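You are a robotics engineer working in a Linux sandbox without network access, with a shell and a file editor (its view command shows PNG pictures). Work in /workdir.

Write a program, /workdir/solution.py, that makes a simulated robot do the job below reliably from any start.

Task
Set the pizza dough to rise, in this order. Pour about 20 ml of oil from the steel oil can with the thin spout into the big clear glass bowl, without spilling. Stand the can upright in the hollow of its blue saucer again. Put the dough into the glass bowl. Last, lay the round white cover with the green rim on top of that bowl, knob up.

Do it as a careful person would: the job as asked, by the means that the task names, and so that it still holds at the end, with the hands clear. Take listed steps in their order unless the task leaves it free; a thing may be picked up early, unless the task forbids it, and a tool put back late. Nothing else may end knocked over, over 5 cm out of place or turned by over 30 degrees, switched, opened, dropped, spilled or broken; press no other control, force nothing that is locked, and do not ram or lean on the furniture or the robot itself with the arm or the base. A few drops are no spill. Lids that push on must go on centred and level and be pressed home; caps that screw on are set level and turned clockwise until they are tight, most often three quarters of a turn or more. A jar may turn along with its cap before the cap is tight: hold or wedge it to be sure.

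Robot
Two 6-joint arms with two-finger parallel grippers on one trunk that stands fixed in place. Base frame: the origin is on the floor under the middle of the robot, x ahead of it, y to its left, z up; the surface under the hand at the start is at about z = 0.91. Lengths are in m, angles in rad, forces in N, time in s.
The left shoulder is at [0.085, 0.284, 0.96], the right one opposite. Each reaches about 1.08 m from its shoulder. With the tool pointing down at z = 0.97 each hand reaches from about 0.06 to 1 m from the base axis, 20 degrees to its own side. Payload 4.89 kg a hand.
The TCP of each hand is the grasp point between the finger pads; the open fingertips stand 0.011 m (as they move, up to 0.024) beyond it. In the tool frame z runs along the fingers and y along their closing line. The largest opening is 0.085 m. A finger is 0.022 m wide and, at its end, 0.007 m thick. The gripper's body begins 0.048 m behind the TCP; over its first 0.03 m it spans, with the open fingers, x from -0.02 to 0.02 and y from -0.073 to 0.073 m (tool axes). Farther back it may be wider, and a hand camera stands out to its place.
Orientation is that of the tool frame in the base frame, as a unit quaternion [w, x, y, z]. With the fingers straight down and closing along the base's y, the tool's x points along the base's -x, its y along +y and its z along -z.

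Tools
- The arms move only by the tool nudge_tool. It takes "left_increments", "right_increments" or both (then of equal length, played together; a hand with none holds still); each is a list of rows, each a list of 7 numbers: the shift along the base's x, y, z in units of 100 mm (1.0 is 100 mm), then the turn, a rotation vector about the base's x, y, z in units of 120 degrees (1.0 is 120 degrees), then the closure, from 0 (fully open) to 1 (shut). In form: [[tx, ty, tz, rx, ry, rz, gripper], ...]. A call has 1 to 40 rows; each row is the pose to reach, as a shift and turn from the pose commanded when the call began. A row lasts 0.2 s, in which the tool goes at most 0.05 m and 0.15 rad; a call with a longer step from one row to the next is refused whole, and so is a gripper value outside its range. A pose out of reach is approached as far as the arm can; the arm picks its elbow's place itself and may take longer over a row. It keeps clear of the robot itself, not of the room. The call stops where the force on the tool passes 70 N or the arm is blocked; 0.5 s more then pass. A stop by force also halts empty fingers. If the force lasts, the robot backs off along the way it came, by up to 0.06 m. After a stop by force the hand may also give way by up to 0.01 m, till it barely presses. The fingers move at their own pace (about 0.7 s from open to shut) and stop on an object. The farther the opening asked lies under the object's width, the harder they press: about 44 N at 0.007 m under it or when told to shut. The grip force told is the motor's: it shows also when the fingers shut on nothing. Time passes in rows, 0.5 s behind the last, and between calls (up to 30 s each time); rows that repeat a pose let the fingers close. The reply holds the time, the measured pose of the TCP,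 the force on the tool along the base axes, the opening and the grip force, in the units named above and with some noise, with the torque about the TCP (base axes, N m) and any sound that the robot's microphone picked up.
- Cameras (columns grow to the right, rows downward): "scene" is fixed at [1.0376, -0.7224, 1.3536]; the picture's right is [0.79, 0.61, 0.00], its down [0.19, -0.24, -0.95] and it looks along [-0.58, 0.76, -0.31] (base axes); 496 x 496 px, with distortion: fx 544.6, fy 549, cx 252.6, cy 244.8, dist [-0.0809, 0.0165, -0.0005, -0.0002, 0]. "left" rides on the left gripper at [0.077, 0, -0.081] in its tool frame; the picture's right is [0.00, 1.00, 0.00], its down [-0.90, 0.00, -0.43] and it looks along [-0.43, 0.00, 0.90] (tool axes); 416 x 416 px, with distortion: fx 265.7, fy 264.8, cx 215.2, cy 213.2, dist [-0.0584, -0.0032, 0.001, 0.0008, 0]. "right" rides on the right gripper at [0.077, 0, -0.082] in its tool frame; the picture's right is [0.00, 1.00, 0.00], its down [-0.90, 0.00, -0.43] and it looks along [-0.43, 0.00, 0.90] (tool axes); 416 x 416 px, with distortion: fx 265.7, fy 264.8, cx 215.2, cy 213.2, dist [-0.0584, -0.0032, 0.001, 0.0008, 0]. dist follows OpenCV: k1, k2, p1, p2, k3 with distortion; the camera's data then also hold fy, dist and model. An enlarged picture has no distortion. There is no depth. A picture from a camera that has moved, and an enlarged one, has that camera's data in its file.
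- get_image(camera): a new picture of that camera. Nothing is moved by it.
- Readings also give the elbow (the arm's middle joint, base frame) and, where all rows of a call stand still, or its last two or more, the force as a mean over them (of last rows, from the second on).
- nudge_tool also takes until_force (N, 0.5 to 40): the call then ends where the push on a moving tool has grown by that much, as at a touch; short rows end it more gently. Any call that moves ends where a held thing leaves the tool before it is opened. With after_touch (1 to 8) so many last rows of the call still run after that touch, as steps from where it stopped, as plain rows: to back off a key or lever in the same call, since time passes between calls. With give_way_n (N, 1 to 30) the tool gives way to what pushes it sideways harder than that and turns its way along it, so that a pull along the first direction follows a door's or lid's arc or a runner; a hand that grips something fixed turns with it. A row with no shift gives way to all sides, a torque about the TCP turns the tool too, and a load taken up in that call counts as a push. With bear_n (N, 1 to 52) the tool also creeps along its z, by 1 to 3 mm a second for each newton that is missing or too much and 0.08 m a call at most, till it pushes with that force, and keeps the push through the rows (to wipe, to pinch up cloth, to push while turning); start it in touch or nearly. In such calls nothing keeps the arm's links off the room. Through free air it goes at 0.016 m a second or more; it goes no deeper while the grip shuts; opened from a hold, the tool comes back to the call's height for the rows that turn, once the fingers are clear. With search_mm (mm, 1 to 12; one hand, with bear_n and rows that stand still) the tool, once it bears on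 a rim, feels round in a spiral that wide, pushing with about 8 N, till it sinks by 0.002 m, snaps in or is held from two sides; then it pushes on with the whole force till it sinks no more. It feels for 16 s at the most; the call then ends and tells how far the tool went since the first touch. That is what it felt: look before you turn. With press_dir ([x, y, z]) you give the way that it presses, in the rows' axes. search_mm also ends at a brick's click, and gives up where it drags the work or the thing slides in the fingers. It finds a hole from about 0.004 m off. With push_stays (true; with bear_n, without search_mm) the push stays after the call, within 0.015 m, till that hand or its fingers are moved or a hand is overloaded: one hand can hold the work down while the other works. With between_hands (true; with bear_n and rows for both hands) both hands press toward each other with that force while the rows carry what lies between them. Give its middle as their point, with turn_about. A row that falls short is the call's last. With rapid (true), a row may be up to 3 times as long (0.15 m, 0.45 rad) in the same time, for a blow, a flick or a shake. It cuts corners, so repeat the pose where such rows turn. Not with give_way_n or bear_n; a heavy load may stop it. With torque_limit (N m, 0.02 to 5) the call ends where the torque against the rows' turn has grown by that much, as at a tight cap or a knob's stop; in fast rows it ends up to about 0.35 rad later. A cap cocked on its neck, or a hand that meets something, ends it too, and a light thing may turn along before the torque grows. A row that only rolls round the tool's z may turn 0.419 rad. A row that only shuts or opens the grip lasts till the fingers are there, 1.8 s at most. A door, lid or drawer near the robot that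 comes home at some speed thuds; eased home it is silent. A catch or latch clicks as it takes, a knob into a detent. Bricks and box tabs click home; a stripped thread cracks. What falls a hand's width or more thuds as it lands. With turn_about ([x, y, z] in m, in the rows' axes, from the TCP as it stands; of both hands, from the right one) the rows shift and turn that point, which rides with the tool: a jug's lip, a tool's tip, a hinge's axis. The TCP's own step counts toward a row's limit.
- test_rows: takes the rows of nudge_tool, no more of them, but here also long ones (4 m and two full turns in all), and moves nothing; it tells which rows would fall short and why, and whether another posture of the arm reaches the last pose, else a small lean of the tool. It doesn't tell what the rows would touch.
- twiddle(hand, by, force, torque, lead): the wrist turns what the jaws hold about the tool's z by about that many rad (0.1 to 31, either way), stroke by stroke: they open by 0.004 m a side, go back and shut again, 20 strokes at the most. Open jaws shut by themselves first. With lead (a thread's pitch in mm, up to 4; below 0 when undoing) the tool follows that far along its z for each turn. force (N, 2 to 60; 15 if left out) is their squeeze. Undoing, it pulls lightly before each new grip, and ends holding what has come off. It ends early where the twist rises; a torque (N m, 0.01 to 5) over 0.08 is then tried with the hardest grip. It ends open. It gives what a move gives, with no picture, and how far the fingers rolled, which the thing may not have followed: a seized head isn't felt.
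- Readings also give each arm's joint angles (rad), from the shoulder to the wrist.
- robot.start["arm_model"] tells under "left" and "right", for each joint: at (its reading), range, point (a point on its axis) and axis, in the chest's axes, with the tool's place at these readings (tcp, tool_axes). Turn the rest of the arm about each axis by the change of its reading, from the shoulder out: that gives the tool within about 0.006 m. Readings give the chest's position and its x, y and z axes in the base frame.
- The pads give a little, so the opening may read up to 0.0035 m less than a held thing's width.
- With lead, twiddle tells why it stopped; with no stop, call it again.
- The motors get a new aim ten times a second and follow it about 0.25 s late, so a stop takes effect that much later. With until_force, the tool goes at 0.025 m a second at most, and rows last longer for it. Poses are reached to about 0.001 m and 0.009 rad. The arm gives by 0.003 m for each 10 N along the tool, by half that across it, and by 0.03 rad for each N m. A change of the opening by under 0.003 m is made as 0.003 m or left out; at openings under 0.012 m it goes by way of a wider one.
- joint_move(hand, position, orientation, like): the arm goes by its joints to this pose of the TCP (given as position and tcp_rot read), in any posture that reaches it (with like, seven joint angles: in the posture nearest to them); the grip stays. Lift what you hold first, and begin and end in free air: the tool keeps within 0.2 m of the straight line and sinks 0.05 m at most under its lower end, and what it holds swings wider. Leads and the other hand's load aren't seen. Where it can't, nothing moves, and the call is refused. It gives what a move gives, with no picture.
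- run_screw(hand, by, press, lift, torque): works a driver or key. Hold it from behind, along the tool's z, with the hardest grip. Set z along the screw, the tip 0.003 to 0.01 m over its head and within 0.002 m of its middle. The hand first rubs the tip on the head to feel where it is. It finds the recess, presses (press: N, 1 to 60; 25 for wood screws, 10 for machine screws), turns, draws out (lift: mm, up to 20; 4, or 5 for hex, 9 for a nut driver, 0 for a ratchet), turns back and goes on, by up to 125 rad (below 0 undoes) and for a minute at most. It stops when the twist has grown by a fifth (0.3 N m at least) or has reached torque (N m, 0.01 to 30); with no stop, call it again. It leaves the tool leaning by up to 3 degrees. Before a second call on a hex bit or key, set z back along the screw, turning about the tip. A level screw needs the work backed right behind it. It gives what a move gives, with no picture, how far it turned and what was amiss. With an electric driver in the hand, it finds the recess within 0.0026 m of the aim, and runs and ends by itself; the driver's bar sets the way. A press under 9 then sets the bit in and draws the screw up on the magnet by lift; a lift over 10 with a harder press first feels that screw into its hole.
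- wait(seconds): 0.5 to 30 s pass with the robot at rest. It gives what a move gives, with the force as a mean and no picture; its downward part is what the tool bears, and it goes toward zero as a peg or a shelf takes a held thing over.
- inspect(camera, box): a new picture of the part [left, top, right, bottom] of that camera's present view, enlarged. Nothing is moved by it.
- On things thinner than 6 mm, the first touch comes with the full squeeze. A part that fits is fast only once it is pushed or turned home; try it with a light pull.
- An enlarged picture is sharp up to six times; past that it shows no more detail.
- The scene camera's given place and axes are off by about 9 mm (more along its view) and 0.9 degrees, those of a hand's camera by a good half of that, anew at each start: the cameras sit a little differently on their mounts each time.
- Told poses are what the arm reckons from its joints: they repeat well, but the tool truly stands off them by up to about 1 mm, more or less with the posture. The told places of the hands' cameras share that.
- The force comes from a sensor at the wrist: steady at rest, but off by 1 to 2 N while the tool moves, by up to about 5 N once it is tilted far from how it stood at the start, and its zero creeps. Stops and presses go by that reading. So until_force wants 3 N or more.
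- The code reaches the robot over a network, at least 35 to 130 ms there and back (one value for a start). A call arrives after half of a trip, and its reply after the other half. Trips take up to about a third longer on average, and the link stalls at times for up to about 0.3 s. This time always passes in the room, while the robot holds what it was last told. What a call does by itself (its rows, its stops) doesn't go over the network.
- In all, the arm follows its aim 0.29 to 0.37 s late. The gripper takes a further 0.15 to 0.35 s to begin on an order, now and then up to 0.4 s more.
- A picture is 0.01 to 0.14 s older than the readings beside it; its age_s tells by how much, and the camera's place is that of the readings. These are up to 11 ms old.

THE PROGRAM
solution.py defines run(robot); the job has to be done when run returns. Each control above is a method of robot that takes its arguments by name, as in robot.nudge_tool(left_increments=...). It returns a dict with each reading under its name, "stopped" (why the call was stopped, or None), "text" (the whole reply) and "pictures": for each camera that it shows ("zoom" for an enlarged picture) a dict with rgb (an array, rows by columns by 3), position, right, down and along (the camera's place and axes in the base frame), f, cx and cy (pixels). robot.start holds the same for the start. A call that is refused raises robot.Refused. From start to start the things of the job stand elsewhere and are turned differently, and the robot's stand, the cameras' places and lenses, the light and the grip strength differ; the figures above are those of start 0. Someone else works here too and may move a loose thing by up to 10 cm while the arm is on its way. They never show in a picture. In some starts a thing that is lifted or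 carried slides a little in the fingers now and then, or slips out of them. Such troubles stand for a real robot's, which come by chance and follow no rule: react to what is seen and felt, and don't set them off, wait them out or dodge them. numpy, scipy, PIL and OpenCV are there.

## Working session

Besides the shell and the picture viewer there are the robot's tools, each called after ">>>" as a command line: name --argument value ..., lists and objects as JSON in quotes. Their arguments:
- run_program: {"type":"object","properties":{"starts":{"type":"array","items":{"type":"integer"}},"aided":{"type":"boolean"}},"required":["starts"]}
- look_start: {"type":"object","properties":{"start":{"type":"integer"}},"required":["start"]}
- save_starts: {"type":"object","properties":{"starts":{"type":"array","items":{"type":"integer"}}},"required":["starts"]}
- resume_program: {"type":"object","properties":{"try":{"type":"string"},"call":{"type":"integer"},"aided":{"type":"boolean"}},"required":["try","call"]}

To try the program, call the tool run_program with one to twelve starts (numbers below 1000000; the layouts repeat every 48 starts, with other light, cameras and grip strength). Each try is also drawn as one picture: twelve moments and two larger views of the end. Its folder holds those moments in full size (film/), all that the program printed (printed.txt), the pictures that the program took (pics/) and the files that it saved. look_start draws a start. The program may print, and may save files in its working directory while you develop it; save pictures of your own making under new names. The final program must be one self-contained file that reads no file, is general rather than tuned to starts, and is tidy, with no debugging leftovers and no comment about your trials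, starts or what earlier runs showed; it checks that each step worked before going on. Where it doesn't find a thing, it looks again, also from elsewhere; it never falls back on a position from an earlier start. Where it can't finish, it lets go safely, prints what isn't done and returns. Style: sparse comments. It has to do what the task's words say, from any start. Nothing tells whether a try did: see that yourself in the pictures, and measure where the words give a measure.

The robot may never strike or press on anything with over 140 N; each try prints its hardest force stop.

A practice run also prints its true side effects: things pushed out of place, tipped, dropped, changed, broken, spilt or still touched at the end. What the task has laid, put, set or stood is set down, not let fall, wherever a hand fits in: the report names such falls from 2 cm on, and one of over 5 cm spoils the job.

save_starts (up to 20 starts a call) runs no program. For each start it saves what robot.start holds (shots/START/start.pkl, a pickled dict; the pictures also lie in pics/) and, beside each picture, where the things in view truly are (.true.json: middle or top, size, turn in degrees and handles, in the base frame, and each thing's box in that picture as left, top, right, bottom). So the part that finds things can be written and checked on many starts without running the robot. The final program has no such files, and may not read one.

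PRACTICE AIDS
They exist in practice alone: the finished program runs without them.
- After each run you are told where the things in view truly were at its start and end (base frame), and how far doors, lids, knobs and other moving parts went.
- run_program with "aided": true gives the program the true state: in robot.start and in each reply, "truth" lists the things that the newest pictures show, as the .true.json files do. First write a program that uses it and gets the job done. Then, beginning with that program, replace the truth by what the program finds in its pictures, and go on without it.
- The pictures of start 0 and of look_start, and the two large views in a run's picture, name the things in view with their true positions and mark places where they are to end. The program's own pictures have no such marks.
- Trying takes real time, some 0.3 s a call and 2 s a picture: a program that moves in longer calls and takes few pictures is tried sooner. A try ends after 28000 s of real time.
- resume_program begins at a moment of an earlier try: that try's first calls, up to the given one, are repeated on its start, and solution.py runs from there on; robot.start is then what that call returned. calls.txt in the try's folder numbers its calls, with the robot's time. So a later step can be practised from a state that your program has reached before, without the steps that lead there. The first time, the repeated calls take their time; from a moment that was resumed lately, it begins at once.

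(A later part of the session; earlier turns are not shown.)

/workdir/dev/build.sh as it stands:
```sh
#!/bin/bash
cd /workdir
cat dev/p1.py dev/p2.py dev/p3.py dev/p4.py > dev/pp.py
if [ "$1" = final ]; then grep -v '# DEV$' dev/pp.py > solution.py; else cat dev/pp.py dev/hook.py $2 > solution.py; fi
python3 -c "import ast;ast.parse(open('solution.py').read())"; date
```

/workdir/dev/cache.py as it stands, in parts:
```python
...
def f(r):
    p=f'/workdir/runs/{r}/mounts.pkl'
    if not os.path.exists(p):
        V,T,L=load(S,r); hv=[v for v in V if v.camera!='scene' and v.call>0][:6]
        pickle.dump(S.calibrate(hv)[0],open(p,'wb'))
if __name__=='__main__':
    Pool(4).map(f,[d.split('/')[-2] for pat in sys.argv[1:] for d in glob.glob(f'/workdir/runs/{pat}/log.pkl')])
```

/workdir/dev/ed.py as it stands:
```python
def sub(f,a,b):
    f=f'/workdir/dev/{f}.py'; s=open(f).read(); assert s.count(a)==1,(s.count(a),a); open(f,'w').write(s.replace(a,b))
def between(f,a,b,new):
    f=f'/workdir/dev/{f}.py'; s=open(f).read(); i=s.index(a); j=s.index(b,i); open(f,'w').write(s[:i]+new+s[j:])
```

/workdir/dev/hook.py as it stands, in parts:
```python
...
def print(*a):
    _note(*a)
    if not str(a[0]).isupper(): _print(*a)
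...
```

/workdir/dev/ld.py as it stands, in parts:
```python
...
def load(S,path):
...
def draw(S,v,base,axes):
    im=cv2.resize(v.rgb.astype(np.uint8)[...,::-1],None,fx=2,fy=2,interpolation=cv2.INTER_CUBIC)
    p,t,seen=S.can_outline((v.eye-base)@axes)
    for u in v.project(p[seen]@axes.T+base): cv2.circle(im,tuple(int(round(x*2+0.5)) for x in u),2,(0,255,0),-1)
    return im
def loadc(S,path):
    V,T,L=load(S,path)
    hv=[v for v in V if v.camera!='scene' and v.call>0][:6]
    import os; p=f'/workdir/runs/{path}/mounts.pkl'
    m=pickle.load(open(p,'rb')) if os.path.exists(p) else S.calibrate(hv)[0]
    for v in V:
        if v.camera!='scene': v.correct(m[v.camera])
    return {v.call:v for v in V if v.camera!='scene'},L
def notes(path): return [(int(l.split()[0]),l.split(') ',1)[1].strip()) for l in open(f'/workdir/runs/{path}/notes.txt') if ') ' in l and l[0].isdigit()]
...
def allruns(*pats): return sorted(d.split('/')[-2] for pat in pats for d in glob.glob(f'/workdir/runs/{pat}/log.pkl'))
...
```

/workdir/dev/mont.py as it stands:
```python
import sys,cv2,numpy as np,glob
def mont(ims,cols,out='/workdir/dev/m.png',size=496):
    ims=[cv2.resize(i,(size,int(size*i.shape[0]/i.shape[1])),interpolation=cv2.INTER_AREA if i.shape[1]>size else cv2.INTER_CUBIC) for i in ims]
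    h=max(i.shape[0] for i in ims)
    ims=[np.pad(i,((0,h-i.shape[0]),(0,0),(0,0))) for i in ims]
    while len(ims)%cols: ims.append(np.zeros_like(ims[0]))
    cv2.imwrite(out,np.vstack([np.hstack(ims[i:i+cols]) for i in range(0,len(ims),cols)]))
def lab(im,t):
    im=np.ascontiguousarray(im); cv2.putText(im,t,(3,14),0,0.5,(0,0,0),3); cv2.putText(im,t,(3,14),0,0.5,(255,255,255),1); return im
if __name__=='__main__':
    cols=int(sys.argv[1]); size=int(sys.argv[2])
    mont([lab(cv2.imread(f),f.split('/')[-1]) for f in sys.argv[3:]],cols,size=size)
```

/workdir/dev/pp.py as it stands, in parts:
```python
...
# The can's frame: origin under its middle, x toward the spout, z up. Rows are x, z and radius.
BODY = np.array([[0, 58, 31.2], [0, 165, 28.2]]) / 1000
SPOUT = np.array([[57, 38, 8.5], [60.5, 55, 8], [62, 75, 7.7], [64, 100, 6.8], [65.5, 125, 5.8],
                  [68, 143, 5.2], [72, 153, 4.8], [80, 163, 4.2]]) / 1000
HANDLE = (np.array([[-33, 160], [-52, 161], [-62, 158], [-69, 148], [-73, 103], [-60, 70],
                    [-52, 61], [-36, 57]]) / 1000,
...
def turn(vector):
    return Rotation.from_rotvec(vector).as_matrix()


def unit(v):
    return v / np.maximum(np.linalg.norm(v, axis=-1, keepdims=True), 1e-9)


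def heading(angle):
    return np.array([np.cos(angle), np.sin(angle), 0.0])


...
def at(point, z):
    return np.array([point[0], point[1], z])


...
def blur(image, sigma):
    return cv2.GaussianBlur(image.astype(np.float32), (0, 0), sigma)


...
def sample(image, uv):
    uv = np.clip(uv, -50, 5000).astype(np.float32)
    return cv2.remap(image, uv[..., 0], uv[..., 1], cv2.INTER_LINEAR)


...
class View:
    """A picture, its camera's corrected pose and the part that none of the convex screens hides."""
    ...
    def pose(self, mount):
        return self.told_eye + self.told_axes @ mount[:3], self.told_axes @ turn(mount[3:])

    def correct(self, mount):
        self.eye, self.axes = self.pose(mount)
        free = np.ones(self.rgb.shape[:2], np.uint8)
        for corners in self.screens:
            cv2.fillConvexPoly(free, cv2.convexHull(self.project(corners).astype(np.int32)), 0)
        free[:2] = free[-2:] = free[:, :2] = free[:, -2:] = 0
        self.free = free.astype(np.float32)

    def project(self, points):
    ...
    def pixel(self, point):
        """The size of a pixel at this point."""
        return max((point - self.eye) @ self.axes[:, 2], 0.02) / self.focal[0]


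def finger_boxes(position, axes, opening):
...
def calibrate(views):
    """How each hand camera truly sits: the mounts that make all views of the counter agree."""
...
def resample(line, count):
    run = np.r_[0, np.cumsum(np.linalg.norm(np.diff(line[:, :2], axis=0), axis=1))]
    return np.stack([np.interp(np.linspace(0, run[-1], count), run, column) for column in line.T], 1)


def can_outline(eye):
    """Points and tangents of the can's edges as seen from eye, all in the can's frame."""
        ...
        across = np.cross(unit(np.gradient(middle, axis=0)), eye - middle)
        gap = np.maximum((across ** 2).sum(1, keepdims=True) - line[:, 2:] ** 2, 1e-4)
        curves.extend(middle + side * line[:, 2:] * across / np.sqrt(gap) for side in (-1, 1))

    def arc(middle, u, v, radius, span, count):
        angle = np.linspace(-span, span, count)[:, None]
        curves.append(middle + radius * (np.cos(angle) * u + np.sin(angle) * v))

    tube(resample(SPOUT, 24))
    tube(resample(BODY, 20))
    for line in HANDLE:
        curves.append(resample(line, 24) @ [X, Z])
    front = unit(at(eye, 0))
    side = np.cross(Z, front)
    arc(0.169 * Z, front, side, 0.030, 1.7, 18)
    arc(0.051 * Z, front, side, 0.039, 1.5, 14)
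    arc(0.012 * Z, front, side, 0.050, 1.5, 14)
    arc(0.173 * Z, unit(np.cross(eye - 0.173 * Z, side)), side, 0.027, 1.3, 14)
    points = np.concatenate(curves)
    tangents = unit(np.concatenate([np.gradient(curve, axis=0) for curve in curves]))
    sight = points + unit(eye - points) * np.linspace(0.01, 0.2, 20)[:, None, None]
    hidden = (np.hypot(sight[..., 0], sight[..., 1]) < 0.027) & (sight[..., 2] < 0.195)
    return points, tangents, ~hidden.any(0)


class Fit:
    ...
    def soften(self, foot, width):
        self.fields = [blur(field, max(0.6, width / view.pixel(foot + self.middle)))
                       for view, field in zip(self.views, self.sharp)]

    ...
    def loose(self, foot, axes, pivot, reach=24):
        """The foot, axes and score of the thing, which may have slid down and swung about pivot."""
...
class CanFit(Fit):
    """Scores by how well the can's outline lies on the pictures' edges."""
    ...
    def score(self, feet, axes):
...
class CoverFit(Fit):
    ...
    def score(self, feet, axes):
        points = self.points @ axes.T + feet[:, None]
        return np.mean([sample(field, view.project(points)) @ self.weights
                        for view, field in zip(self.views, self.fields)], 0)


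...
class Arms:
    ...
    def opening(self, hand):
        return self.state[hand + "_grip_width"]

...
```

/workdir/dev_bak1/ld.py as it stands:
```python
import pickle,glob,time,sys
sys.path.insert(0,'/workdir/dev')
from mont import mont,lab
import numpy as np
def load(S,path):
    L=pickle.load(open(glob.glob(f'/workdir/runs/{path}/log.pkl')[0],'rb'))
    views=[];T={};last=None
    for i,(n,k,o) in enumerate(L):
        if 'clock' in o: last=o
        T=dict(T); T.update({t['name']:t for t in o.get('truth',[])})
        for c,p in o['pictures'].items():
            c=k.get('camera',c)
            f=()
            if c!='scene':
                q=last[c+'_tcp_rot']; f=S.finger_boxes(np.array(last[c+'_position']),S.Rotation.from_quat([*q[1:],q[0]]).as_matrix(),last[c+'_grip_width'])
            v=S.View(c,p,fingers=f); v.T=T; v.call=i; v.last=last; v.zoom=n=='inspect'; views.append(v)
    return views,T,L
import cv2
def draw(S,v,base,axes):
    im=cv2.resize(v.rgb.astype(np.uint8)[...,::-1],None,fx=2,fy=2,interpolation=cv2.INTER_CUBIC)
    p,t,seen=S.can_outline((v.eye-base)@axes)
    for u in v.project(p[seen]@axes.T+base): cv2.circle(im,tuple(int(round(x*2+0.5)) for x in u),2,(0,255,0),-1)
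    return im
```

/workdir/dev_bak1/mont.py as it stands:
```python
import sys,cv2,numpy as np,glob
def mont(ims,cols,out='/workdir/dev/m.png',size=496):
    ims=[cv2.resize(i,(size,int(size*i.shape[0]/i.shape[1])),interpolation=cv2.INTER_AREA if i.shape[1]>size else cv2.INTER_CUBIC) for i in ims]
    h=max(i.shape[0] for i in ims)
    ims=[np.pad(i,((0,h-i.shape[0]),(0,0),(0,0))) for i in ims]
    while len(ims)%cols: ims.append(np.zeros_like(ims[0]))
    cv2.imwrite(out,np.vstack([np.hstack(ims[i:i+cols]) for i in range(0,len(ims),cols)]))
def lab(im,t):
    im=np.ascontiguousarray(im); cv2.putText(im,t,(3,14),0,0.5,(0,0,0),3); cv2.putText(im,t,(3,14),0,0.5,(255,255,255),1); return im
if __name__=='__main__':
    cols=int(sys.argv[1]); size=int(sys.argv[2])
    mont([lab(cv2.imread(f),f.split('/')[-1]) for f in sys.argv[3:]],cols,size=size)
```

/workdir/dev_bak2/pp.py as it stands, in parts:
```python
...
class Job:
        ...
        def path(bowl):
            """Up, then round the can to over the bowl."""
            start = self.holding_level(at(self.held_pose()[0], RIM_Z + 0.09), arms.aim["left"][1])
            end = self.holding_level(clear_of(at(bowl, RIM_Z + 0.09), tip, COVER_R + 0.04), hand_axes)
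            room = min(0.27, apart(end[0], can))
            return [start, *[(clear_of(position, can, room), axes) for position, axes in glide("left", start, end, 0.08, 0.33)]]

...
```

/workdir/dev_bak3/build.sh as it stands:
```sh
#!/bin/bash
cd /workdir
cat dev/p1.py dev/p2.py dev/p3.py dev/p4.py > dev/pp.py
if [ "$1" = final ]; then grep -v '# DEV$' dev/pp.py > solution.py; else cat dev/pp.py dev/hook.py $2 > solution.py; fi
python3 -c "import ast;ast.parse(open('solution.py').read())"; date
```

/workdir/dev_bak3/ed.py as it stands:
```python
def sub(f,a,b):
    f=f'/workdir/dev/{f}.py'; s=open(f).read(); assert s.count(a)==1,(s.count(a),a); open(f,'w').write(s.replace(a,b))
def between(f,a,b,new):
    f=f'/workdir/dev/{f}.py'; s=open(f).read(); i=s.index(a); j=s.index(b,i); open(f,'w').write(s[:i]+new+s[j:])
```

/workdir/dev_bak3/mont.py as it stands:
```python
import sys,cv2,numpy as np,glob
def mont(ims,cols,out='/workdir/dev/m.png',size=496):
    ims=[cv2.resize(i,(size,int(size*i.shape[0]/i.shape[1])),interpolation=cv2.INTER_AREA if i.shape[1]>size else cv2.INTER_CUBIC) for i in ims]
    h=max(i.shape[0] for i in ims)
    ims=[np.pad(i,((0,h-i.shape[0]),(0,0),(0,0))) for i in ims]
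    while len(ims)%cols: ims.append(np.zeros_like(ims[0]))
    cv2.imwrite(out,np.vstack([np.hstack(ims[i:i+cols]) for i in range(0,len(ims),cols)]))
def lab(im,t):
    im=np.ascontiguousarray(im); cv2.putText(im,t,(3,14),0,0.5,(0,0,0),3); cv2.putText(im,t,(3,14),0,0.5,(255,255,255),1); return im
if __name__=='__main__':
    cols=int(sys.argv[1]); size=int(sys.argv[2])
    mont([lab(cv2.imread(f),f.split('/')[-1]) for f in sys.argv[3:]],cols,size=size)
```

>>> run_program --starts '[24,27,29,30]' --aided true

```text
start 24: the program ran to its end; ended at 200 s after 154 calls; force stops 0; side effects: none; picture: runs/018_start24/film.png
truly, at the start (base frame, m): steel oil can middle [0.613, 0.223, 0.998], turned -114.0 degrees; glass mixing bowl middle [0.659, -0.024, 0.965], turned 174.0 degrees; pizza dough middle [0.518, -0.321, 0.933]; round bowl cover middle [0.308, 0.118, 0.929], turned 69.0 degrees; glass bowl rim top [0.659, -0.024, 1.02], turned 174.0 degrees; oil can lid middle [0.615, 0.228, 1.094], turned to -0.0 degrees (shut 0.0, open 105.0); blue saucer middle [0.615, 0.228, 0.92], turned -90.0 degrees
truly, at the end (base frame, m): steel oil can middle [0.613, 0.222, 0.998], turned -114.0 degrees; glass mixing bowl middle [0.659, -0.024, 0.965], turned 174.0 degrees; round bowl cover middle [0.663, -0.024, 1.039], turned 10.0 degrees; glass bowl rim top [0.659, -0.024, 1.02], turned 174.0 degrees; oil can lid middle [0.615, 0.227, 1.094], turned to -0.0 degrees (shut 0.0, open 105.0); brush bristles middle [0.683, 0.139, 0.916], turned to 1.7 degrees (shut -60.0, open 60.0); silicone basting brush middle [0.74, 0.205, 0.916], turned -131.0 degrees; blue saucer middle [0.615, 0.228, 0.92], turned -90.0 degrees
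truly, parts that move: oil can lid turns from 0 (shut) to 105 (open) degrees: -0 at the start, -0 to -0 on the way, -0 at the end; brush bristles turns from -60 (shut) to 60 (open) degrees: 1.7 at the start, 1.7 to 1.7 on the way, 1.7 at the end
About 20 ml of oil are in the bowl.
Trouble with the cover: stopped in row 7 (left hand): the held thing left the tool; the commanded pose is now the measured one
The dough is set to rise.

start 27: the program ran to its end; ended at 193 s after 145 calls; force stops 0; side effects: none; picture: runs/018_start27/film.png
truly, at the start (base frame, m): steel oil can middle [0.713, 0.273, 0.998], turned -114.0 degrees; glass mixing bowl middle [0.725, -0.021, 0.965], turned -178.0 degrees; saucer top [0.715, 0.278, 0.914], turned -90.0 degrees; pizza dough middle [0.618, -0.271, 0.933]; round bowl cover middle [0.431, 0.372, 0.929], turned -78.0 degrees; glass bowl rim top [0.725, -0.021, 1.02], turned -178.0 degrees
truly, at the end (base frame, m): steel oil can middle [0.712, 0.274, 0.999], turned -114.0 degrees; glass mixing bowl middle [0.725, -0.021, 0.965], turned -178.0 degrees; saucer top [0.714, 0.278, 0.914], turned -90.0 degrees; round bowl cover middle [0.727, -0.017, 1.039], turned -154.0 degrees; glass bowl rim top [0.725, -0.021, 1.02], turned -178.0 degrees; oil can lid middle [0.714, 0.278, 1.095], turned to -0.0 degrees (shut 0.0, open 105.0); brush bristles middle [0.783, 0.189, 0.916], turned to 1.7 degrees (shut -60.0, open 60.0); silicone basting brush middle [0.84, 0.255, 0.916], turned -131.0 degrees; blue saucer middle [0.714, 0.278, 0.92], turned -90.0 degrees
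truly, parts that move: oil can lid turns from 0 (shut) to 105 (open) degrees: -0 at the start, -0 to -0 on the way, -0 at the end; brush bristles turns from -60 (shut) to 60 (open) degrees: 1.7 at the start, 1.7 to 1.7 on the way, 1.7 at the end
About 19 ml of oil are in the bowl.
Trouble with the cover: it is not where it was expected
The dough is set to rise.

start 29: the program ran to its end; ended at 194 s after 148 calls; force stops 0; side effects: none; picture: runs/018_start29/film.png
truly, at the start (base frame, m): steel oil can middle [0.663, 0.273, 0.998], turned -114.0 degrees; glass mixing bowl middle [0.545, 0.017, 0.965], turned -3.0 degrees; saucer top [0.665, 0.278, 0.914], turned -90.0 degrees; pizza dough middle [0.568, -0.271, 0.933]; round bowl cover middle [0.351, 0.489, 0.929], turned -173.0 degrees; glass bowl rim top [0.545, 0.017, 1.02], turned -3.0 degrees; oil can lid middle [0.665, 0.278, 1.094], turned to -0.0 degrees (shut 0.0, open 105.0); blue saucer middle [0.665, 0.278, 0.92], turned -90.0 degrees
truly, at the end (base frame, m): steel oil can middle [0.663, 0.272, 0.998], turned -114.0 degrees; glass mixing bowl middle [0.545, 0.017, 0.965], turned -3.0 degrees; round bowl cover middle [0.544, 0.019, 1.039], turned 127.0 degrees; glass bowl rim top [0.545, 0.017, 1.02], turned -3.0 degrees; oil can lid middle [0.665, 0.277, 1.094], turned to -0.0 degrees (shut 0.0, open 105.0); brush bristles middle [0.733, 0.189, 0.916], turned to 1.7 degrees (shut -60.0, open 60.0); blue saucer middle [0.665, 0.278, 0.92], turned -90.0 degrees; silicone basting brush middle [0.79, 0.255, 0.916], turned -131.0 degrees
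truly, parts that move: oil can lid turns from 0 (shut) to 105 (open) degrees: -0 at the start, -0 to -0 on the way, -0 at the end; brush bristles turns from -60 (shut) to 60 (open) degrees: 1.7 at the start, 1.7 to 1.7 on the way, 1.7 at the end
About 19 ml of oil are in the bowl.
Trouble with the dough: it has moved
The dough is set to rise.

start 30: the program ran to its end; ended at 250 s after 178 calls; force stops 0; side effects: none; picture: runs/018_start30/film.png
truly, at the start (base frame, m): steel oil can middle [0.663, 0.273, 0.998], turned -114.0 degrees; glass mixing bowl middle [0.369, -0.084, 0.965], turned -176.0 degrees; pizza dough middle [0.568, -0.271, 0.933]; round bowl cover middle [0.386, 0.325, 0.929], turned 162.0 degrees; glass bowl rim top [0.369, -0.084, 1.02], turned -176.0 degrees; oil can lid middle [0.665, 0.278, 1.094], turned to -0.0 degrees (shut 0.0, open 105.0); blue saucer middle [0.665, 0.278, 0.92], turned -90.0 degrees; brush bristles middle [0.733, 0.189, 0.916], turned to 1.7 degrees (shut -60.0, open 60.0); silicone basting brush middle [0.789, 0.255, 0.916], turned -130.0 degrees
truly, at the end (base frame, m): steel oil can middle [0.663, 0.274, 0.998], turned -112.0 degrees; glass mixing bowl middle [0.369, -0.084, 0.965], turned -176.0 degrees; saucer top [0.665, 0.278, 0.914], turned -89.0 degrees; round bowl cover middle [0.364, -0.075, 1.039], turned 105.0 degrees; glass bowl rim top [0.369, -0.084, 1.02], turned -176.0 degrees
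truly, parts that move: oil can lid turns from 0 (shut) to 105 (open) degrees: -0 at the start, -0 to -0 on the way, -0 at the end; brush bristles turns from -60 (shut) to 60 (open) degrees: 1.7 at the start, 1.7 to 1.7 on the way, 1.7 at the end
About 20 ml of oil are in the bowl.
Trouble with the cover: stopped in row 5 (left hand): the held thing left the tool; the commanded pose is now the measured one
Trouble with the cover: it has slid too far in the fingers
The dough is set to rise.
```

```bash
cd /workdir/runs/017_start24/pics; ls | grep png | sed -n 58,80p | tr '\n' ' '; python3 /workdir/dev/mont.py 4 330 017_left.png 023_left.png 075_left.png 090_left.png 018_zoom.png 024_zoom.png 076_zoom.png 081_zoom.png 086_zoom.png 091_zoom.png 102_zoom.png 108_zoom.png
```

```text
108_zoom.png 112_right.png 113_zoom.png 114_left.png 115_zoom.png 117_zoom.png 118_left.png 119_zoom.png 128_left.png 129_right.png 132_left.png 133_right.png 135_left.png 136_right.png 139_left.png 141_left.png 143_left.png 146_left.png 148_left.png 153_left.png 154_right.png 157_left.png 158_right.png 
```

View /workdir/dev/m.png

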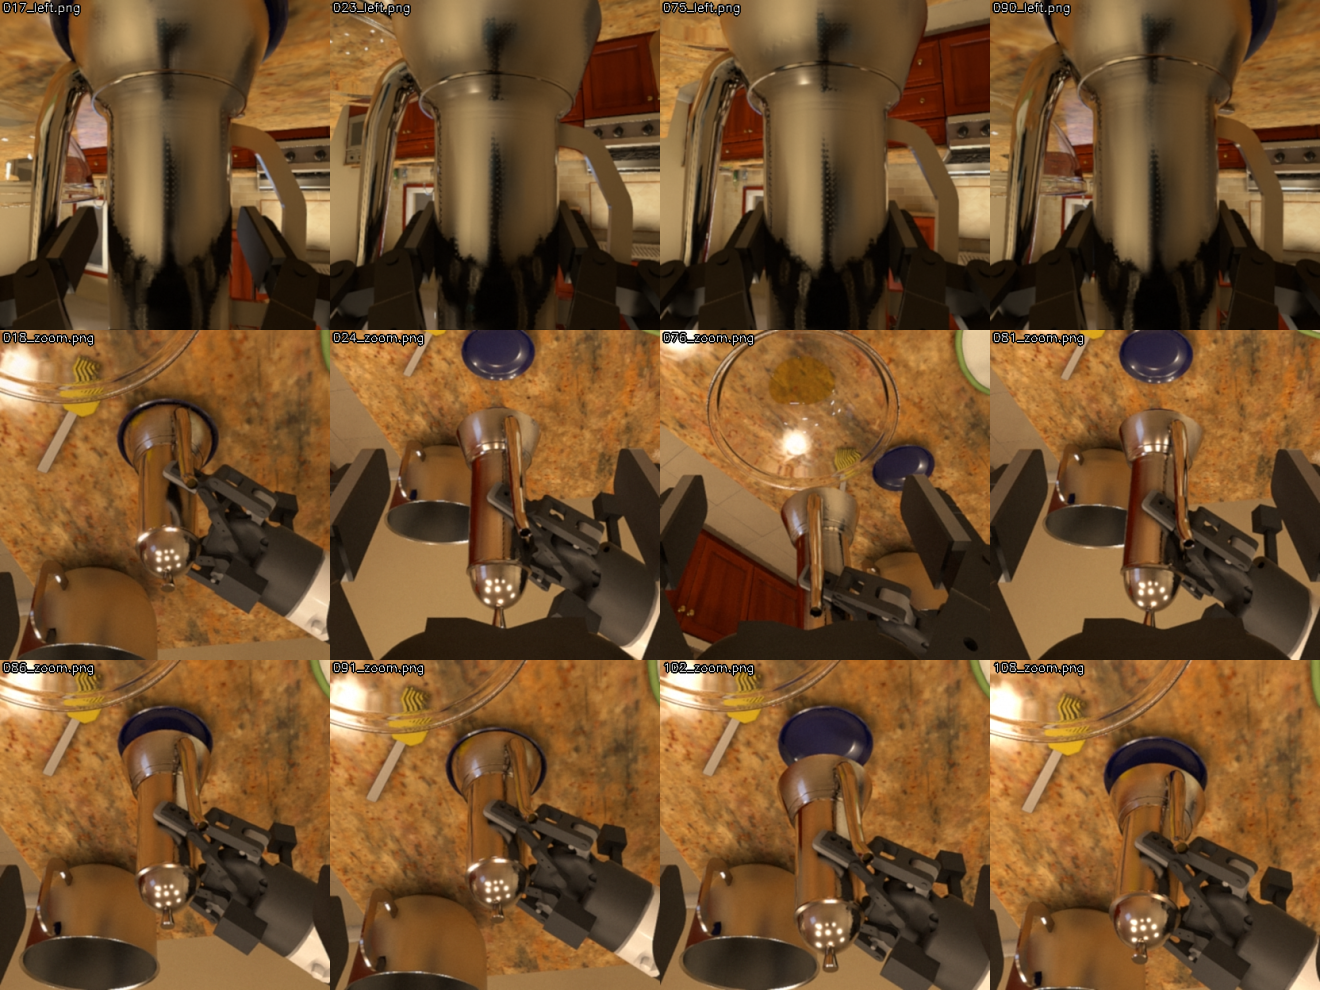

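```bash
cd /workdir/dev; cat >> ld.py <<'E'
import json,os
def loadpics(S,path,opening=lambda call,cam:0.085,zoomcam='right'):
    """Views of a try without a log."""
    V={}; tool={}
    for f in sorted(glob.glob(f'/workdir/runs/{path}/pics/*.png')):
        call,cam=os.path.basename(f)[:-4].split('_'); call=int(call)
        if cam=='scene': continue
        p=json.load(open(f[:-4]+'.json')); p['rgb']=cv2.imread(f)[...,::-1]
        zoom=cam=='zoom'; cam=zoomcam if zoom else cam
        v=S.View(cam,p); v.call=call; v.zoom=zoom
        ca=np.array([[0,1,0],[-0.9026,0,-0.4305],[-0.4305,0,0.9026]]).T
        a=S.Rotation.from_matrix(v.told_axes@ca.T).as_matrix(); v.hand=(v.told_eye-a@[0.077,0,-0.0815],a)
        v.screens=S.finger_boxes(*v.hand,opening(call,cam)); v.correct(np.zeros(6))
        if call: V[call]=v
    p=f'/workdir/runs/{path}/mounts.pkl'
    if not os.path.exists(p): pickle.dump(S.calibrate([V[k] for k in sorted(V)[:6]])[0],open(p,'wb'))
    m=pickle.load(open(p,'rb'))
    for v in V.values(): v.correct(m[v.camera])
    return V
E
cat > e12.py <<'E'
from ld import *
import pp as S
V=loadpics(S,'017_start24',lambda c,cam:0.061 if cam=='left' and 20<c<122 else 0.085)
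foot,axes=np.array([0.615,0.228,0.914]),S.turn(-114*S.DEG*S.Z)
p,a=V[17].hand; ih=(foot-p)@a,a.T@axes
ims=[]
for c in (17,23,29,75,80,85,90,97,101,107):
    p,a=V[c].hand; f,ax=p+a@ih[0],a@ih[1]
    fit=S.CanFit([V[c],V[c+1]]); F,AX,s=fit.loose(f,ax,p)
    fit.soften(f,0.002); sl=np.arange(6,-39,-3)/1000
    per=[]
    for k in (0,1):
        g=S.CanFit([V[c+k]]); g.soften(f,0.002); per.append(np.round(g.score(f+sl[:,None]*ax[:,2],ax)*100).astype(int))
    print(c,np.round((F-f)@ax*1000,1),np.round(S.Rotation.from_matrix(ax.T@AX).as_rotvec()/S.DEG,1),round(s,3),*per)
    if c in (85,90,97): ims+=[draw(S,V[c],F,AX),draw(S,V[c+1],F,AX)]
mont(ims,3,size=440)
E
python3 e12.py
```

```text
17 [ 0.4  0.2 -0. ] [ 0.   0.  -1.2] 0.227 [ 9 11 12  9  8  7  7  6  6  7  6  6  5  5  4] [14 16 18 18 16 15 15 14 14 13 12 11 11 11 10]
23 [ 0.8 -0.2  0.6] [-0.6  0.6 -0.8] 0.187 [5 7 7 5 4 4 3 2 2 2 2 2 2 3 2] [11 14 19 20 19 17 16 15 14 14 13 12 12 12 14]
29 [ 3.8  4.1 -2.5] [ 2.1 -1.1 -2.7] 0.169 [4 5 6 7 5 5 5 5 5 4 4 3 3 3 3] [10 10 10 11 12 13 12 11 10 10 10 10  9  9  9]
75 [-0.1  4.6 -4.8] [ 3.2  2.5 -2. ] 0.161 [4 4 6 6 5 5 5 5 4 4 4 3 3 3 3] [11 11 11 12 13 13 12 11 10 10 10  9  9 10  9]
80 [ 2.1 -0.1 -6.1] [ 0.   0.6 -7.4] 0.193 [2 2 3 5 4 4 4 4 3 3 3 2 2 3 3] [11 12 12 15 17 17 16 15 14 13 13 12 11 11 12]
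85 [ 2.5  0.6 -5.3] [ 0.8 -0.2 -8. ] 0.176 [2 2 3 4 4 4 4 3 3 3 3 3 3 3 3] [ 8  9 10 12 13 13 13 12 11 11 11 10 10 10 10]
90 [  6.1  -5.8 -37. ] [  0.5  -1.4 -22. ] 0.15 [2 3 3 4 4 4 4 3 3 3 3 2 3 3 3] [10 11 11 12 14 15 14 14 14 14 13 12 11 10 10]
97 [-0.1 -0.4 -5.2] [ 0.1  1.8 -6.8] 0.204 [3 3 4 5 5 4 4 4 3 3 3 3 3 3 3] [12 12 12 15 17 17 16 15 14 13 13 13 12 11 12]
101 [ 2.6  2.1 -4.9] [ 1.2 -0.1 -7.4] 0.171 [2 3 3 4 4 3 3 3 2 2 3 3 3 3 3] [ 9 10 11 13 14 14 13 12 11 11 11 10  9  8  9]
107 [  2.2   4.9 -32.5] [  3.3   1.  -25.2] 0.147 [2 2 3 5 5 4 4 3 3 3 3 3 3 3 3] [ 8  8  9 10 12 12 12 12 12 11 10  9  8  8  8]
```

View /workdir/dev/m.png

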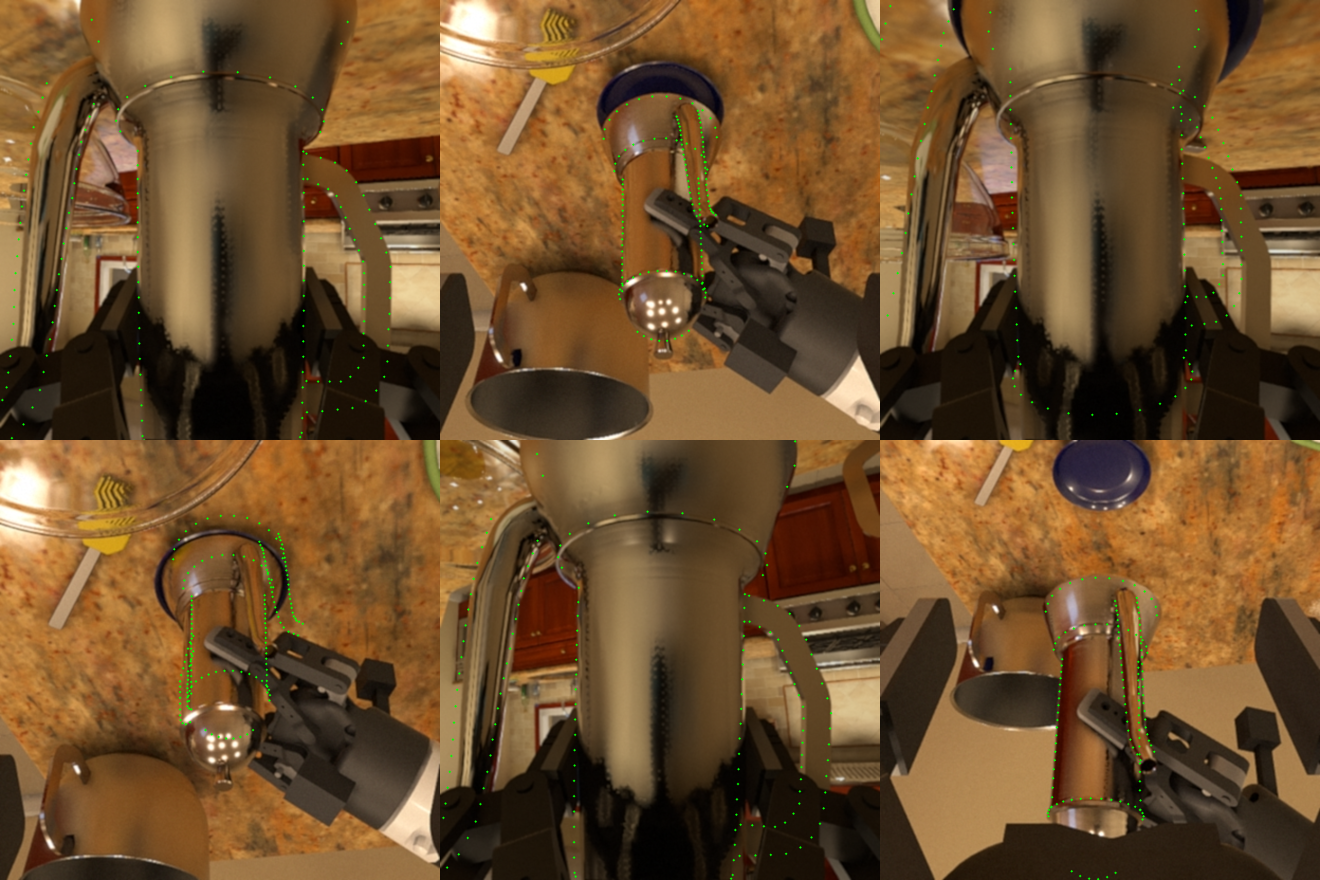

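```bash
cd /workdir/dev; cat cache.py; cat > mkh.py <<'E'
from ld import *
import pp as S
from multiprocessing import Pool
def slim(v):
    w=S.View.__new__(S.View); w.__dict__={k:x for k,x in v.__dict__.items() if k not in('last',)}
    w.rgb=v.rgb.astype(np.uint8); w.free=v.free.astype(np.uint8); return w
def one(r):
    p=f'/workdir/runs/{r}/mounts.pkl'
    if not os.path.exists(p):
        V,T,L=load(S,r); pickle.dump(S.calibrate([v for v in V if v.camera!='scene' and v.call>0][:6])[0],open(p,'wb'))
    V,L=loadc(S,r); N=notes(r); out=[]
    for c,t in N:
        if t.startswith('DOUGH') or t.startswith('FAULT can'): break
        if t.startswith('loose') and c in V and V[c].zoom and c-1 in V:
            T=V[c].T; lid=np.array(T['oil can lid']['centre']); cen=np.array(T['steel oil can']['centre']); yaw=T['steel oil can']['yaw']*S.DEG
            est=np.array(eval(t[t.index('['):t.index(']')+1]))
            z=S.unit(lid-(cen-0.0055*S.heading(yaw)))
            if abs(np.linalg.norm(lid-cen)-0.096)>0.003 or np.linalg.norm(lid-0.18*z-est)>0.03: continue
            y=S.unit(np.cross(z,S.heading(yaw)))
            out.append(dict(run=r,call=c,views=[slim(V[c-1]),slim(V[c])],foot=lid-0.18*z,axes=np.stack([np.cross(y,z),y,z],1),hand=pose(S,V[c].last,V[c-1].camera)))
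    return out
if __name__=='__main__':
    with Pool(2) as P: H=sum(P.map(one,allruns('013_*','014_*','016_*','018_*')),[])
    V=loadpics(S,'017_start24',lambda c,cam:0.061 if cam=='left' and 20<c<122 else 0.085)
    foot,axes=np.array([0.615,0.228,0.914]),S.turn(-114*S.DEG*S.Z); p,a=V[17].hand; ih=(foot+axes@[0.0015,0,-0.0055]-p)@a,a.T@axes@S.turn(-7.4*S.DEG*S.Z)
    for c in (75,80,85,90,97,101,107,114,118):
        p,a=V[c].hand; H.append(dict(run='017_24',call=c,views=[slim(V[c]),slim(V[c+1])],foot=p+a@ih[0],axes=a@ih[1],hand=(p,a)))
    pickle.dump(H,open('H.pkl','wb')); print(len(H))
E
time python3 mkh.py
```

```text
import sys,os,glob,pickle; sys.path.insert(0,'/workdir/dev')
os.environ['OMP_NUM_THREADS']='1'; os.environ['OPENBLAS_NUM_THREADS']='1'
import pp as S, numpy as np, cv2
cv2.setNumThreads(1)
from ld import *
from multiprocessing import Pool
def f(r):
    p=f'/workdir/runs/{r}/mounts.pkl'
    if not os.path.exists(p):
        V,T,L=load(S,r); hv=[v for v in V if v.camera!='scene' and v.call>0][:6]
        pickle.dump(S.calibrate(hv)[0],open(p,'wb'))
if __name__=='__main__':
    Pool(4).map(f,[d.split('/')[-2] for pat in sys.argv[1:] for d in glob.glob(f'/workdir/runs/{pat}/log.pkl')])
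289
real	0m23.606s
user	0m32.921s
sys	0m5.795s
```

```bash
cd /workdir/dev; cat > evh.py <<'E'
import os; os.environ['OMP_NUM_THREADS']='1'; os.environ['OPENBLAS_NUM_THREADS']='1'
from ld import *
import importlib,copy,itertools
S=importlib.import_module(sys.argv[1]); import pp
cv2.setNumThreads(1)
from multiprocessing import Pool
H=pickle.load(open('H.pkl','rb')); H=H[:-9:int(sys.argv[2])]+H[-9:]
def fat(v):
    w=S.View.__new__(S.View); w.__dict__=dict(v.__dict__); w.rgb=v.rgb.astype(np.float32); w.free=v.free.astype(np.float32); return w
def one(i):
    h=H[i]; rng=np.random.default_rng(i); fit=S.CanFit([fat(v) for v in h['views']]); f,a=h['foot'],h['axes']; p=h['hand'][0]; out=[]
    for k in range(2):
        t=time.process_time()
        a0=a@S.turn(k*rng.uniform(-10,10)*S.DEG*S.Z)@S.turn(k*rng.uniform(-12,12)*S.DEG*S.X)
        f0=p+a0@a.T@(f-p)+k*rng.uniform(0,0.03)*a0[:,2]+rng.normal(0,0.0015,3)
        F,A,s=fit.loose(f0,a0,p)
        out.append([*((F-f)@a*1000),*(S.Rotation.from_matrix(a.T@A).as_rotvec()/S.DEG),s,time.process_time()-t])
    F,A,s=fit.loose(f-0.02*a[:,2],a,p); out.append([*((F-f)@a*1000),0,0,0,s,0])
    return out
with Pool(2) as P: R=np.array(P.map(one,range(len(H))))
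np.set_printoptions(precision=2,suppress=True,linewidth=150)
for k in range(2):
    r=R[:,k]; bad=np.linalg.norm(r[:,:3],axis=1)>9
    print('trial',k,'n',len(r),'bad',bad.sum(),[(H[i]['run'][-3:],H[i]['call']) for i in np.where(bad)[0]][:8]); print('  mean',r[~bad].mean(0),'sd',r[~bad].std(0),'min score',r[~bad,6].min().round(3))
w=np.linalg.norm(R[:,2,:3],axis=1)>10; q=R[w,2,6]/R[w,0,6]; print('wrong/true score ratio',np.percentile(q,(50,90,99,100)),'wrong max',R[w,2,6].max().round(3))
E
time python3 evh.py pp 4
```

```text
trial 0 n 79 bad 2 [('_24', 90), ('_24', 107)]
  mean [ 0.29  0.05 -0.69  0.16 -0.03  0.13  0.2   1.75] sd [1.63 1.42 1.22 0.66 1.01 1.14 0.02 0.17] min score 0.159
trial 1 n 79 bad 0 []
  mean [ 0.49  0.26 -0.83  0.2  -0.17 -0.16  0.2   1.77] sd [1.45 1.6  1.16 0.78 0.96 1.41 0.02 0.17] min score 0.142
wrong/true score ratio [0.72 0.81 1.   1.  ] wrong max 0.163
real	3m39.758s
user	7m2.367s
sys	0m1.176s
```

```bash
cd /workdir/dev; cat > e13.py <<'E'
from ld import *
import pp as S
H=pickle.load(open('H.pkl','rb'))
def fat(v):
    w=S.View.__new__(S.View); w.__dict__=dict(v.__dict__); w.rgb=v.rgb.astype(np.float32); w.free=v.free.astype(np.float32); return w
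# mean edge response of each model point against its offset along the normal (mm)
offs=np.arange(-5,5.1,0.5); acc=[0,0]; cnt=[0,0]
for h in H[::3]:
    for k,v in enumerate(map(fat,h['views'])):
        pts,tg,seen=S.can_outline((v.eye-h['foot'])@h['axes']); pts=pts@h['axes'].T+h['foot']; tg=tg@h['axes'].T
        n=S.unit(np.cross(tg,v.eye-pts)); P=pts+offs[:,None,None]*n/1000
        uv=v.project(P); al=S.unit(v.project(P+0.001*tg)-uv); nm=(al[...,0]-1j*al[...,1])**2
        fd=S.sample(S.CanFit([v]).sharp[0].astype(np.float32),uv); ok=(S.sample(v.free,uv)>0.99)*seen
        acc[k]=acc[k]+(fd[...,0]*nm.real+fd[...,1]*nm.imag)*ok; cnt[k]=cnt[k]+ok
parts=[('spoutA',24),('spoutB',24),('bodyA',20),('bodyB',20),('handleO',24),('handleI',24),('a169',18),('a51',14),('a12',14),('dome',14)]
for k in (0,1):
    i=0; print('view',k)
    for n,c in parts:
        s=''
        for j in np.array_split(np.arange(i,i+c),4):
            w=cnt[k][:,j].sum(1); m=acc[k][:,j].sum(1)/np.maximum(w,1)
            s+=f' | vis {w[10]/len(j)/len(H[::3]):.1f} at0 {m[10]:.2f} best {m.max():.2f}@{offs[m.argmax()]:+.1f}' if w[10]>20 else ' | -'
        print(n.ljust(8),s); i+=c
E
python3 e13.py
```

```text
view 0
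spoutA    | vis 1.0 at0 0.33 best 0.40@-1.0 | vis 0.8 at0 0.35 best 0.55@+3.0 | - | -
spoutB    | vis 1.0 at0 0.35 best 0.43@-5.0 | vis 1.0 at0 0.36 best 0.46@-5.0 | vis 0.0 at0 0.40 best 0.55@-2.0 | -
bodyA     | vis 1.0 at0 0.30 best 0.37@+2.0 | vis 0.3 at0 0.44 best 0.44@+0.0 | vis 0.1 at0 0.42 best 0.58@-2.0 | vis 0.1 at0 0.41 best 0.52@+0.5
bodyB     | vis 1.0 at0 0.43 best 0.46@-0.5 | vis 0.3 at0 0.33 best 0.45@-1.0 | vis 0.1 at0 0.41 best 0.44@+0.5 | vis 0.1 at0 0.50 best 0.55@+0.5
handleO   | - | - | vis 0.7 at0 0.25 best 0.29@+0.5 | vis 1.0 at0 0.23 best 0.26@+0.5
handleI   | - | - | vis 0.3 at0 0.44 best 0.47@+0.5 | vis 1.0 at0 0.41 best 0.42@-0.5
a169      | - | - | - | -
a51       | vis 1.0 at0 0.28 best 0.31@-0.5 | vis 1.0 at0 0.31 best 0.37@+0.5 | vis 1.0 at0 0.37 best 0.40@+0.5 | vis 1.0 at0 0.36 best 0.39@-0.5
a12       | vis 0.8 at0 0.18 best 0.42@+2.5 | - | vis 0.1 at0 0.07 best 0.36@+3.5 | vis 0.9 at0 0.17 best 0.36@+3.5
dome      | - | - | - | -
view 1
spoutA    | vis 1.0 at0 0.50 best 0.50@-0.5 | vis 1.0 at0 0.53 best 0.53@+0.0 | vis 1.0 at0 0.45 best 0.45@+0.5 | vis 1.0 at0 0.25 best 0.34@-1.0
spoutB    | vis 1.0 at0 0.34 best 0.48@-1.5 | vis 1.0 at0 0.37 best 0.48@-1.5 | vis 1.0 at0 0.41 best 0.52@-1.0 | vis 1.0 at0 0.33 best 0.35@-0.5
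bodyA     | vis 1.0 at0 0.26 best 0.35@+5.0 | vis 1.0 at0 0.05 best 0.13@+4.5 | vis 1.0 at0 0.22 best 0.23@+0.5 | vis 0.9 at0 0.10 best 0.15@-1.5
bodyB     | vis 1.0 at0 0.52 best 0.61@-1.0 | vis 1.0 at0 0.55 best 0.61@-0.5 | vis 1.0 at0 0.42 best 0.45@-0.5 | vis 0.9 at0 0.41 best 0.41@+0.0
handleO   | - | - | - | -
handleI   | - | - | - | -
a169      | vis 0.7 at0 0.21 best 0.23@+1.0 | vis 0.8 at0 0.36 best 0.36@+0.0 | vis 0.8 at0 0.38 best 0.41@-1.0 | vis 0.7 at0 0.32 best 0.32@+0.0
a51       | vis 1.0 at0 0.23 best 0.30@+1.0 | vis 1.0 at0 -0.12 best -0.12@+0.0 | vis 1.0 at0 0.11 best 0.12@-0.5 | vis 1.0 at0 0.22 best 0.25@-1.0
a12       | vis 1.0 at0 0.28 best 0.52@+3.5 | vis 1.0 at0 0.34 best 0.59@+2.5 | vis 1.0 at0 0.40 best 0.57@+2.0 | vis 1.0 at0 0.43 best 0.45@+2.5
dome      | vis 0.1 at0 0.20 best 0.28@+2.0 | vis 0.7 at0 0.11 best 0.22@+1.0 | vis 0.6 at0 0.28 best 0.41@+1.0 | -
```

```bash
cd /workdir/dev; cat > e14.py <<'E'
exec(open('e13.py').read().split('# mean edge')[0])
Hs=H[::4]; VV=[[fat(v) for v in h['views']] for h in Hs]
def bp(v,h):
    f=S.CanFit([v]).sharp[0].astype(np.float32); w=max(0.6,0.0005/v.pixel(h['foot']+0.1*S.Z)); return S.blur(f,w)
FF=[[bp(v,h) for v in vs] for vs,h in zip(VV,Hs)]
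def sc(curve):
    out=[]
    for k in (0,1):
        t=n=0
        for h,vs,fs in zip(Hs,VV,FF):
            v=vs[k]; eye=(v.eye-h['foot'])@h['axes']
            for c in curve(eye):
                tg=S.unit(np.gradient(c,axis=0))@h['axes'].T; P=(c@h['axes'].T+h['foot'])[None]
                uv=v.project(P); al=S.unit(v.project(P+0.001*tg)-uv); nm=(al[...,0]-1j*al[...,1])**2
                fd=S.sample(fs[k],uv); ok=S.sample(v.free,uv)>0.99; t+=((fd[...,0]*nm.real+fd[...,1]*nm.imag)*ok).sum(); n+=ok.sum()
        out.append(t/max(n,1))
    return out
def arc(z,r,span):
    def f(eye):
        fr=S.unit(S.at(eye,0)); sd=np.cross(S.Z,fr); a=np.linspace(-span,span,20)[:,None]; return [z*S.Z+r*(np.cos(a)*fr+np.sin(a)*sd)]
    return f
def tube(line):
    line=S.resample(np.array(line)/1000,8)
    def f(eye):
        m=line[:,:1]*S.X+line[:,1:2]*S.Z; ac=np.cross(S.unit(np.gradient(m,axis=0)),eye-m); gap=np.maximum((ac**2).sum(1,keepdims=True)-line[:,2:]**2,1e-4)
        return [m+s*line[:,2:]*ac/np.sqrt(gap) for s in(-1,1)]
    return f
def top(name,d):
    print(name,*[f'{k}:{v[0]:.2f}/{v[1]:.2f}' for k,v in sorted(d.items(),key=lambda kv:-sum(kv[1]))[:5]])
top('base',{(z,r):sc(arc(z/1e3,r/1e3,1.5)) for z in range(2,20,2) for r in range(45,55)})
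top('ring',{(z,r):sc(arc(z/1e3,r/1e3,1.5)) for z in range(48,55) for r in range(37,42)})
top('cone',{(a,b):sc(tube([[0,18,a],[0,46,b]])) for a in range(44,52) for b in range(37,43)})
for z0,z1,x0,x1,r0,r1 in((55,75,60.5,62,8,7.7),(75,100,62,64,7.7,6.8),(100,125,64,65.5,6.8,5.8)):
    top(f'spout{z0}',{(dx,dr):sc(tube([[x0+dx,z0,r0+dr],[x1+dx,z1,r1+dr]])) for dx in range(-5,3) for dr in (-2,-1.5,-1,-0.5,0,0.5)})
top('body',{(a,b):sc(tube([[0,62,a],[0,165,b]])) for a in (29.5,30,30.5,31,31.5,32) for b in (26,27,28,29)})
E
time python3 e14.py
```

```text
base (12, 53):0.35/0.53 (12, 52):0.33/0.51 (10, 52):0.29/0.52 (14, 53):0.33/0.47 (10, 53):0.32/0.48
ring (50, 38):0.37/0.04 (51, 39):0.34/0.05 (50, 39):0.33/0.05 (49, 38):0.32/0.04 (51, 38):0.31/0.03
cone (46, 39):0.32/0.40 (46, 38):0.35/0.38 (45, 39):0.31/0.40 (47, 38):0.33/0.37 (45, 38):0.31/0.37
spout55 (1, -1.5):0.43/0.42 (1, -1):0.40/0.45 (2, -1.5):0.42/0.42 (2, -1):0.38/0.45 (0, -1):0.38/0.45
spout75 (0, -1.5):0.44/0.47 (1, -1.5):0.44/0.47 (1, -2):0.46/0.45 (0, -2):0.45/0.45 (1, -1):0.41/0.49
spout100 (-3, -2):0.47/0.42 (0, -1.5):0.42/0.45 (1, -1.5):0.40/0.44 (-1, -1):0.40/0.45 (0, -2):0.42/0.43
body (30, 29):0.43/0.31 (30.5, 28):0.42/0.31 (30.5, 29):0.42/0.30 (30, 28):0.41/0.31 (29.5, 29):0.40/0.31
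real	0m15.538s
user	0m14.534s
sys	0m0.857s
```

```bash
cd /workdir/dev; python3 - <<'E'
from ed import *
between('p1','BODY = np.array','HANDLE =','''BODY = np.array([[0, 58, 30.6], [0, 165, 28.5]]) / 1000
SKIRT = np.array([[0, 18, 46], [0, 46, 38.5]]) / 1000
SPOUT = np.array([[57.5, 38, 7.5], [61.5, 55, 6.8], [63, 75, 6.4], [64.5, 100, 5.5], [65.5, 125, 4.8],
                  [68, 143, 4.5], [72, 153, 4.3], [80, 163, 4]]) / 1000
''')
sub('p2','''    tube(resample(SPOUT, 24))
    tube(resample(BODY, 20))
''','''    for line, count in ((SPOUT, 20), (BODY, 14), (SKIRT, 6)):
        tube(resample(line, count))
''')
sub('p2','''    arc(0.051 * Z, front, side, 0.039, 1.5, 14)
    arc(0.012 * Z, front, side, 0.050, 1.5, 14)
''','''    arc(0.0505 * Z, front, side, 0.0385, 1.5, 22)
    arc(0.012 * Z, front, side, 0.0525, 1.5, 22)
''')
E
./build.sh; cat > v1.py <<'E'
from pp import *
import pp
class CanFit(pp.CanFit):
    def evidence(self, view):
        return pp.CanFit.evidence(self,view).astype(np.float32)
    def soften(self, foot, width):
        self.fields=[]
        for view, field in zip(self.views, self.sharp):
            px=view.pixel(foot + self.middle)
            self.fields.append(blur(field, max(0.6, width / px))-0.7*blur(field,0.006/px))
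E
cat > v2.py <<'E'
from pp import *
import pp,v1
class CanFit(v1.CanFit):
    def score(self, feet, axes):
        total = 0
        for view, field in zip(self.views, self.fields):
            points, tangents, seen = can_outline((view.eye - feet.mean(0)) @ axes)
            points, tangents = points[seen] @ axes.T + feet[:, None], tangents[seen] @ axes.T
            uv = view.project(points)
            along = unit(view.project(points + 0.001 * tangents) - uv)
            normal = (along[..., 0] - 1j * along[..., 1]) ** 2
            found = sample(field, uv)
            total = total + (found[..., 0] * normal.real + found[..., 1] * normal.imag).sum(1) / len(seen) * (1.6 if view.pixel(feet[0]+self.middle)<0.0005 and not view.zoom else 1)
        return total / len(self.views)
E
for m in pp v1 v2; do echo $m; python3 evh.py $m 8; done
```

```text
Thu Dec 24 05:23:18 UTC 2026
pp
trial 0 n 44 bad 0 []
  mean [ 0.46 -0.06  0.12  0.16 -0.1   0.27  0.22  1.96] sd [1.05 1.43 1.01 0.59 0.35 0.82 0.02 0.13] min score 0.189
trial 1 n 44 bad 0 []
  mean [ 0.41 -0.04  0.14  0.16 -0.04  0.48  0.22  1.95] sd [0.98 1.37 1.07 0.58 0.42 1.17 0.02 0.13] min score 0.188
wrong/true score ratio [0.58 0.69 0.81 0.83] wrong max 0.169
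v1
trial 0 n 44 bad 0 []
  mean [ 0.47 -0.14  0.14  0.14 -0.11  0.25  0.17  1.9 ] sd [1.06 1.45 1.03 0.61 0.33 0.8  0.02 0.2 ] min score 0.127
trial 1 n 44 bad 0 []
  mean [ 0.42 -0.07  0.18  0.18 -0.06  0.37  0.17  1.91] sd [0.94 1.47 1.02 0.63 0.4  1.2  0.02 0.17] min score 0.127
wrong/true score ratio [0.5  0.61 0.67 0.69] wrong max 0.097
v2
trial 0 n 44 bad 0 []
  mean [ 0.45  0.02  0.15  0.23 -0.08  0.41  0.22  2.04] sd [1.03 1.41 0.98 0.56 0.37 0.84 0.02 0.17] min score 0.167
trial 1 n 44 bad 0 []
  mean [ 0.48 -0.08  0.22  0.13 -0.12  0.47  0.22  2.06] sd [0.98 1.26 1.05 0.55 0.41 1.02 0.02 0.17] min score 0.167
wrong/true score ratio [0.47 0.53 0.59 0.59] wrong max 0.115
```

>>> save_starts --starts '[73,79]'

```text
shots/73: start.pkl, pics/000_scene.true.json, pics/000_right.true.json, pics/000_left.true.json
shots/79: start.pkl, pics/000_scene.true.json, pics/000_right.true.json, pics/000_left.true.json
```

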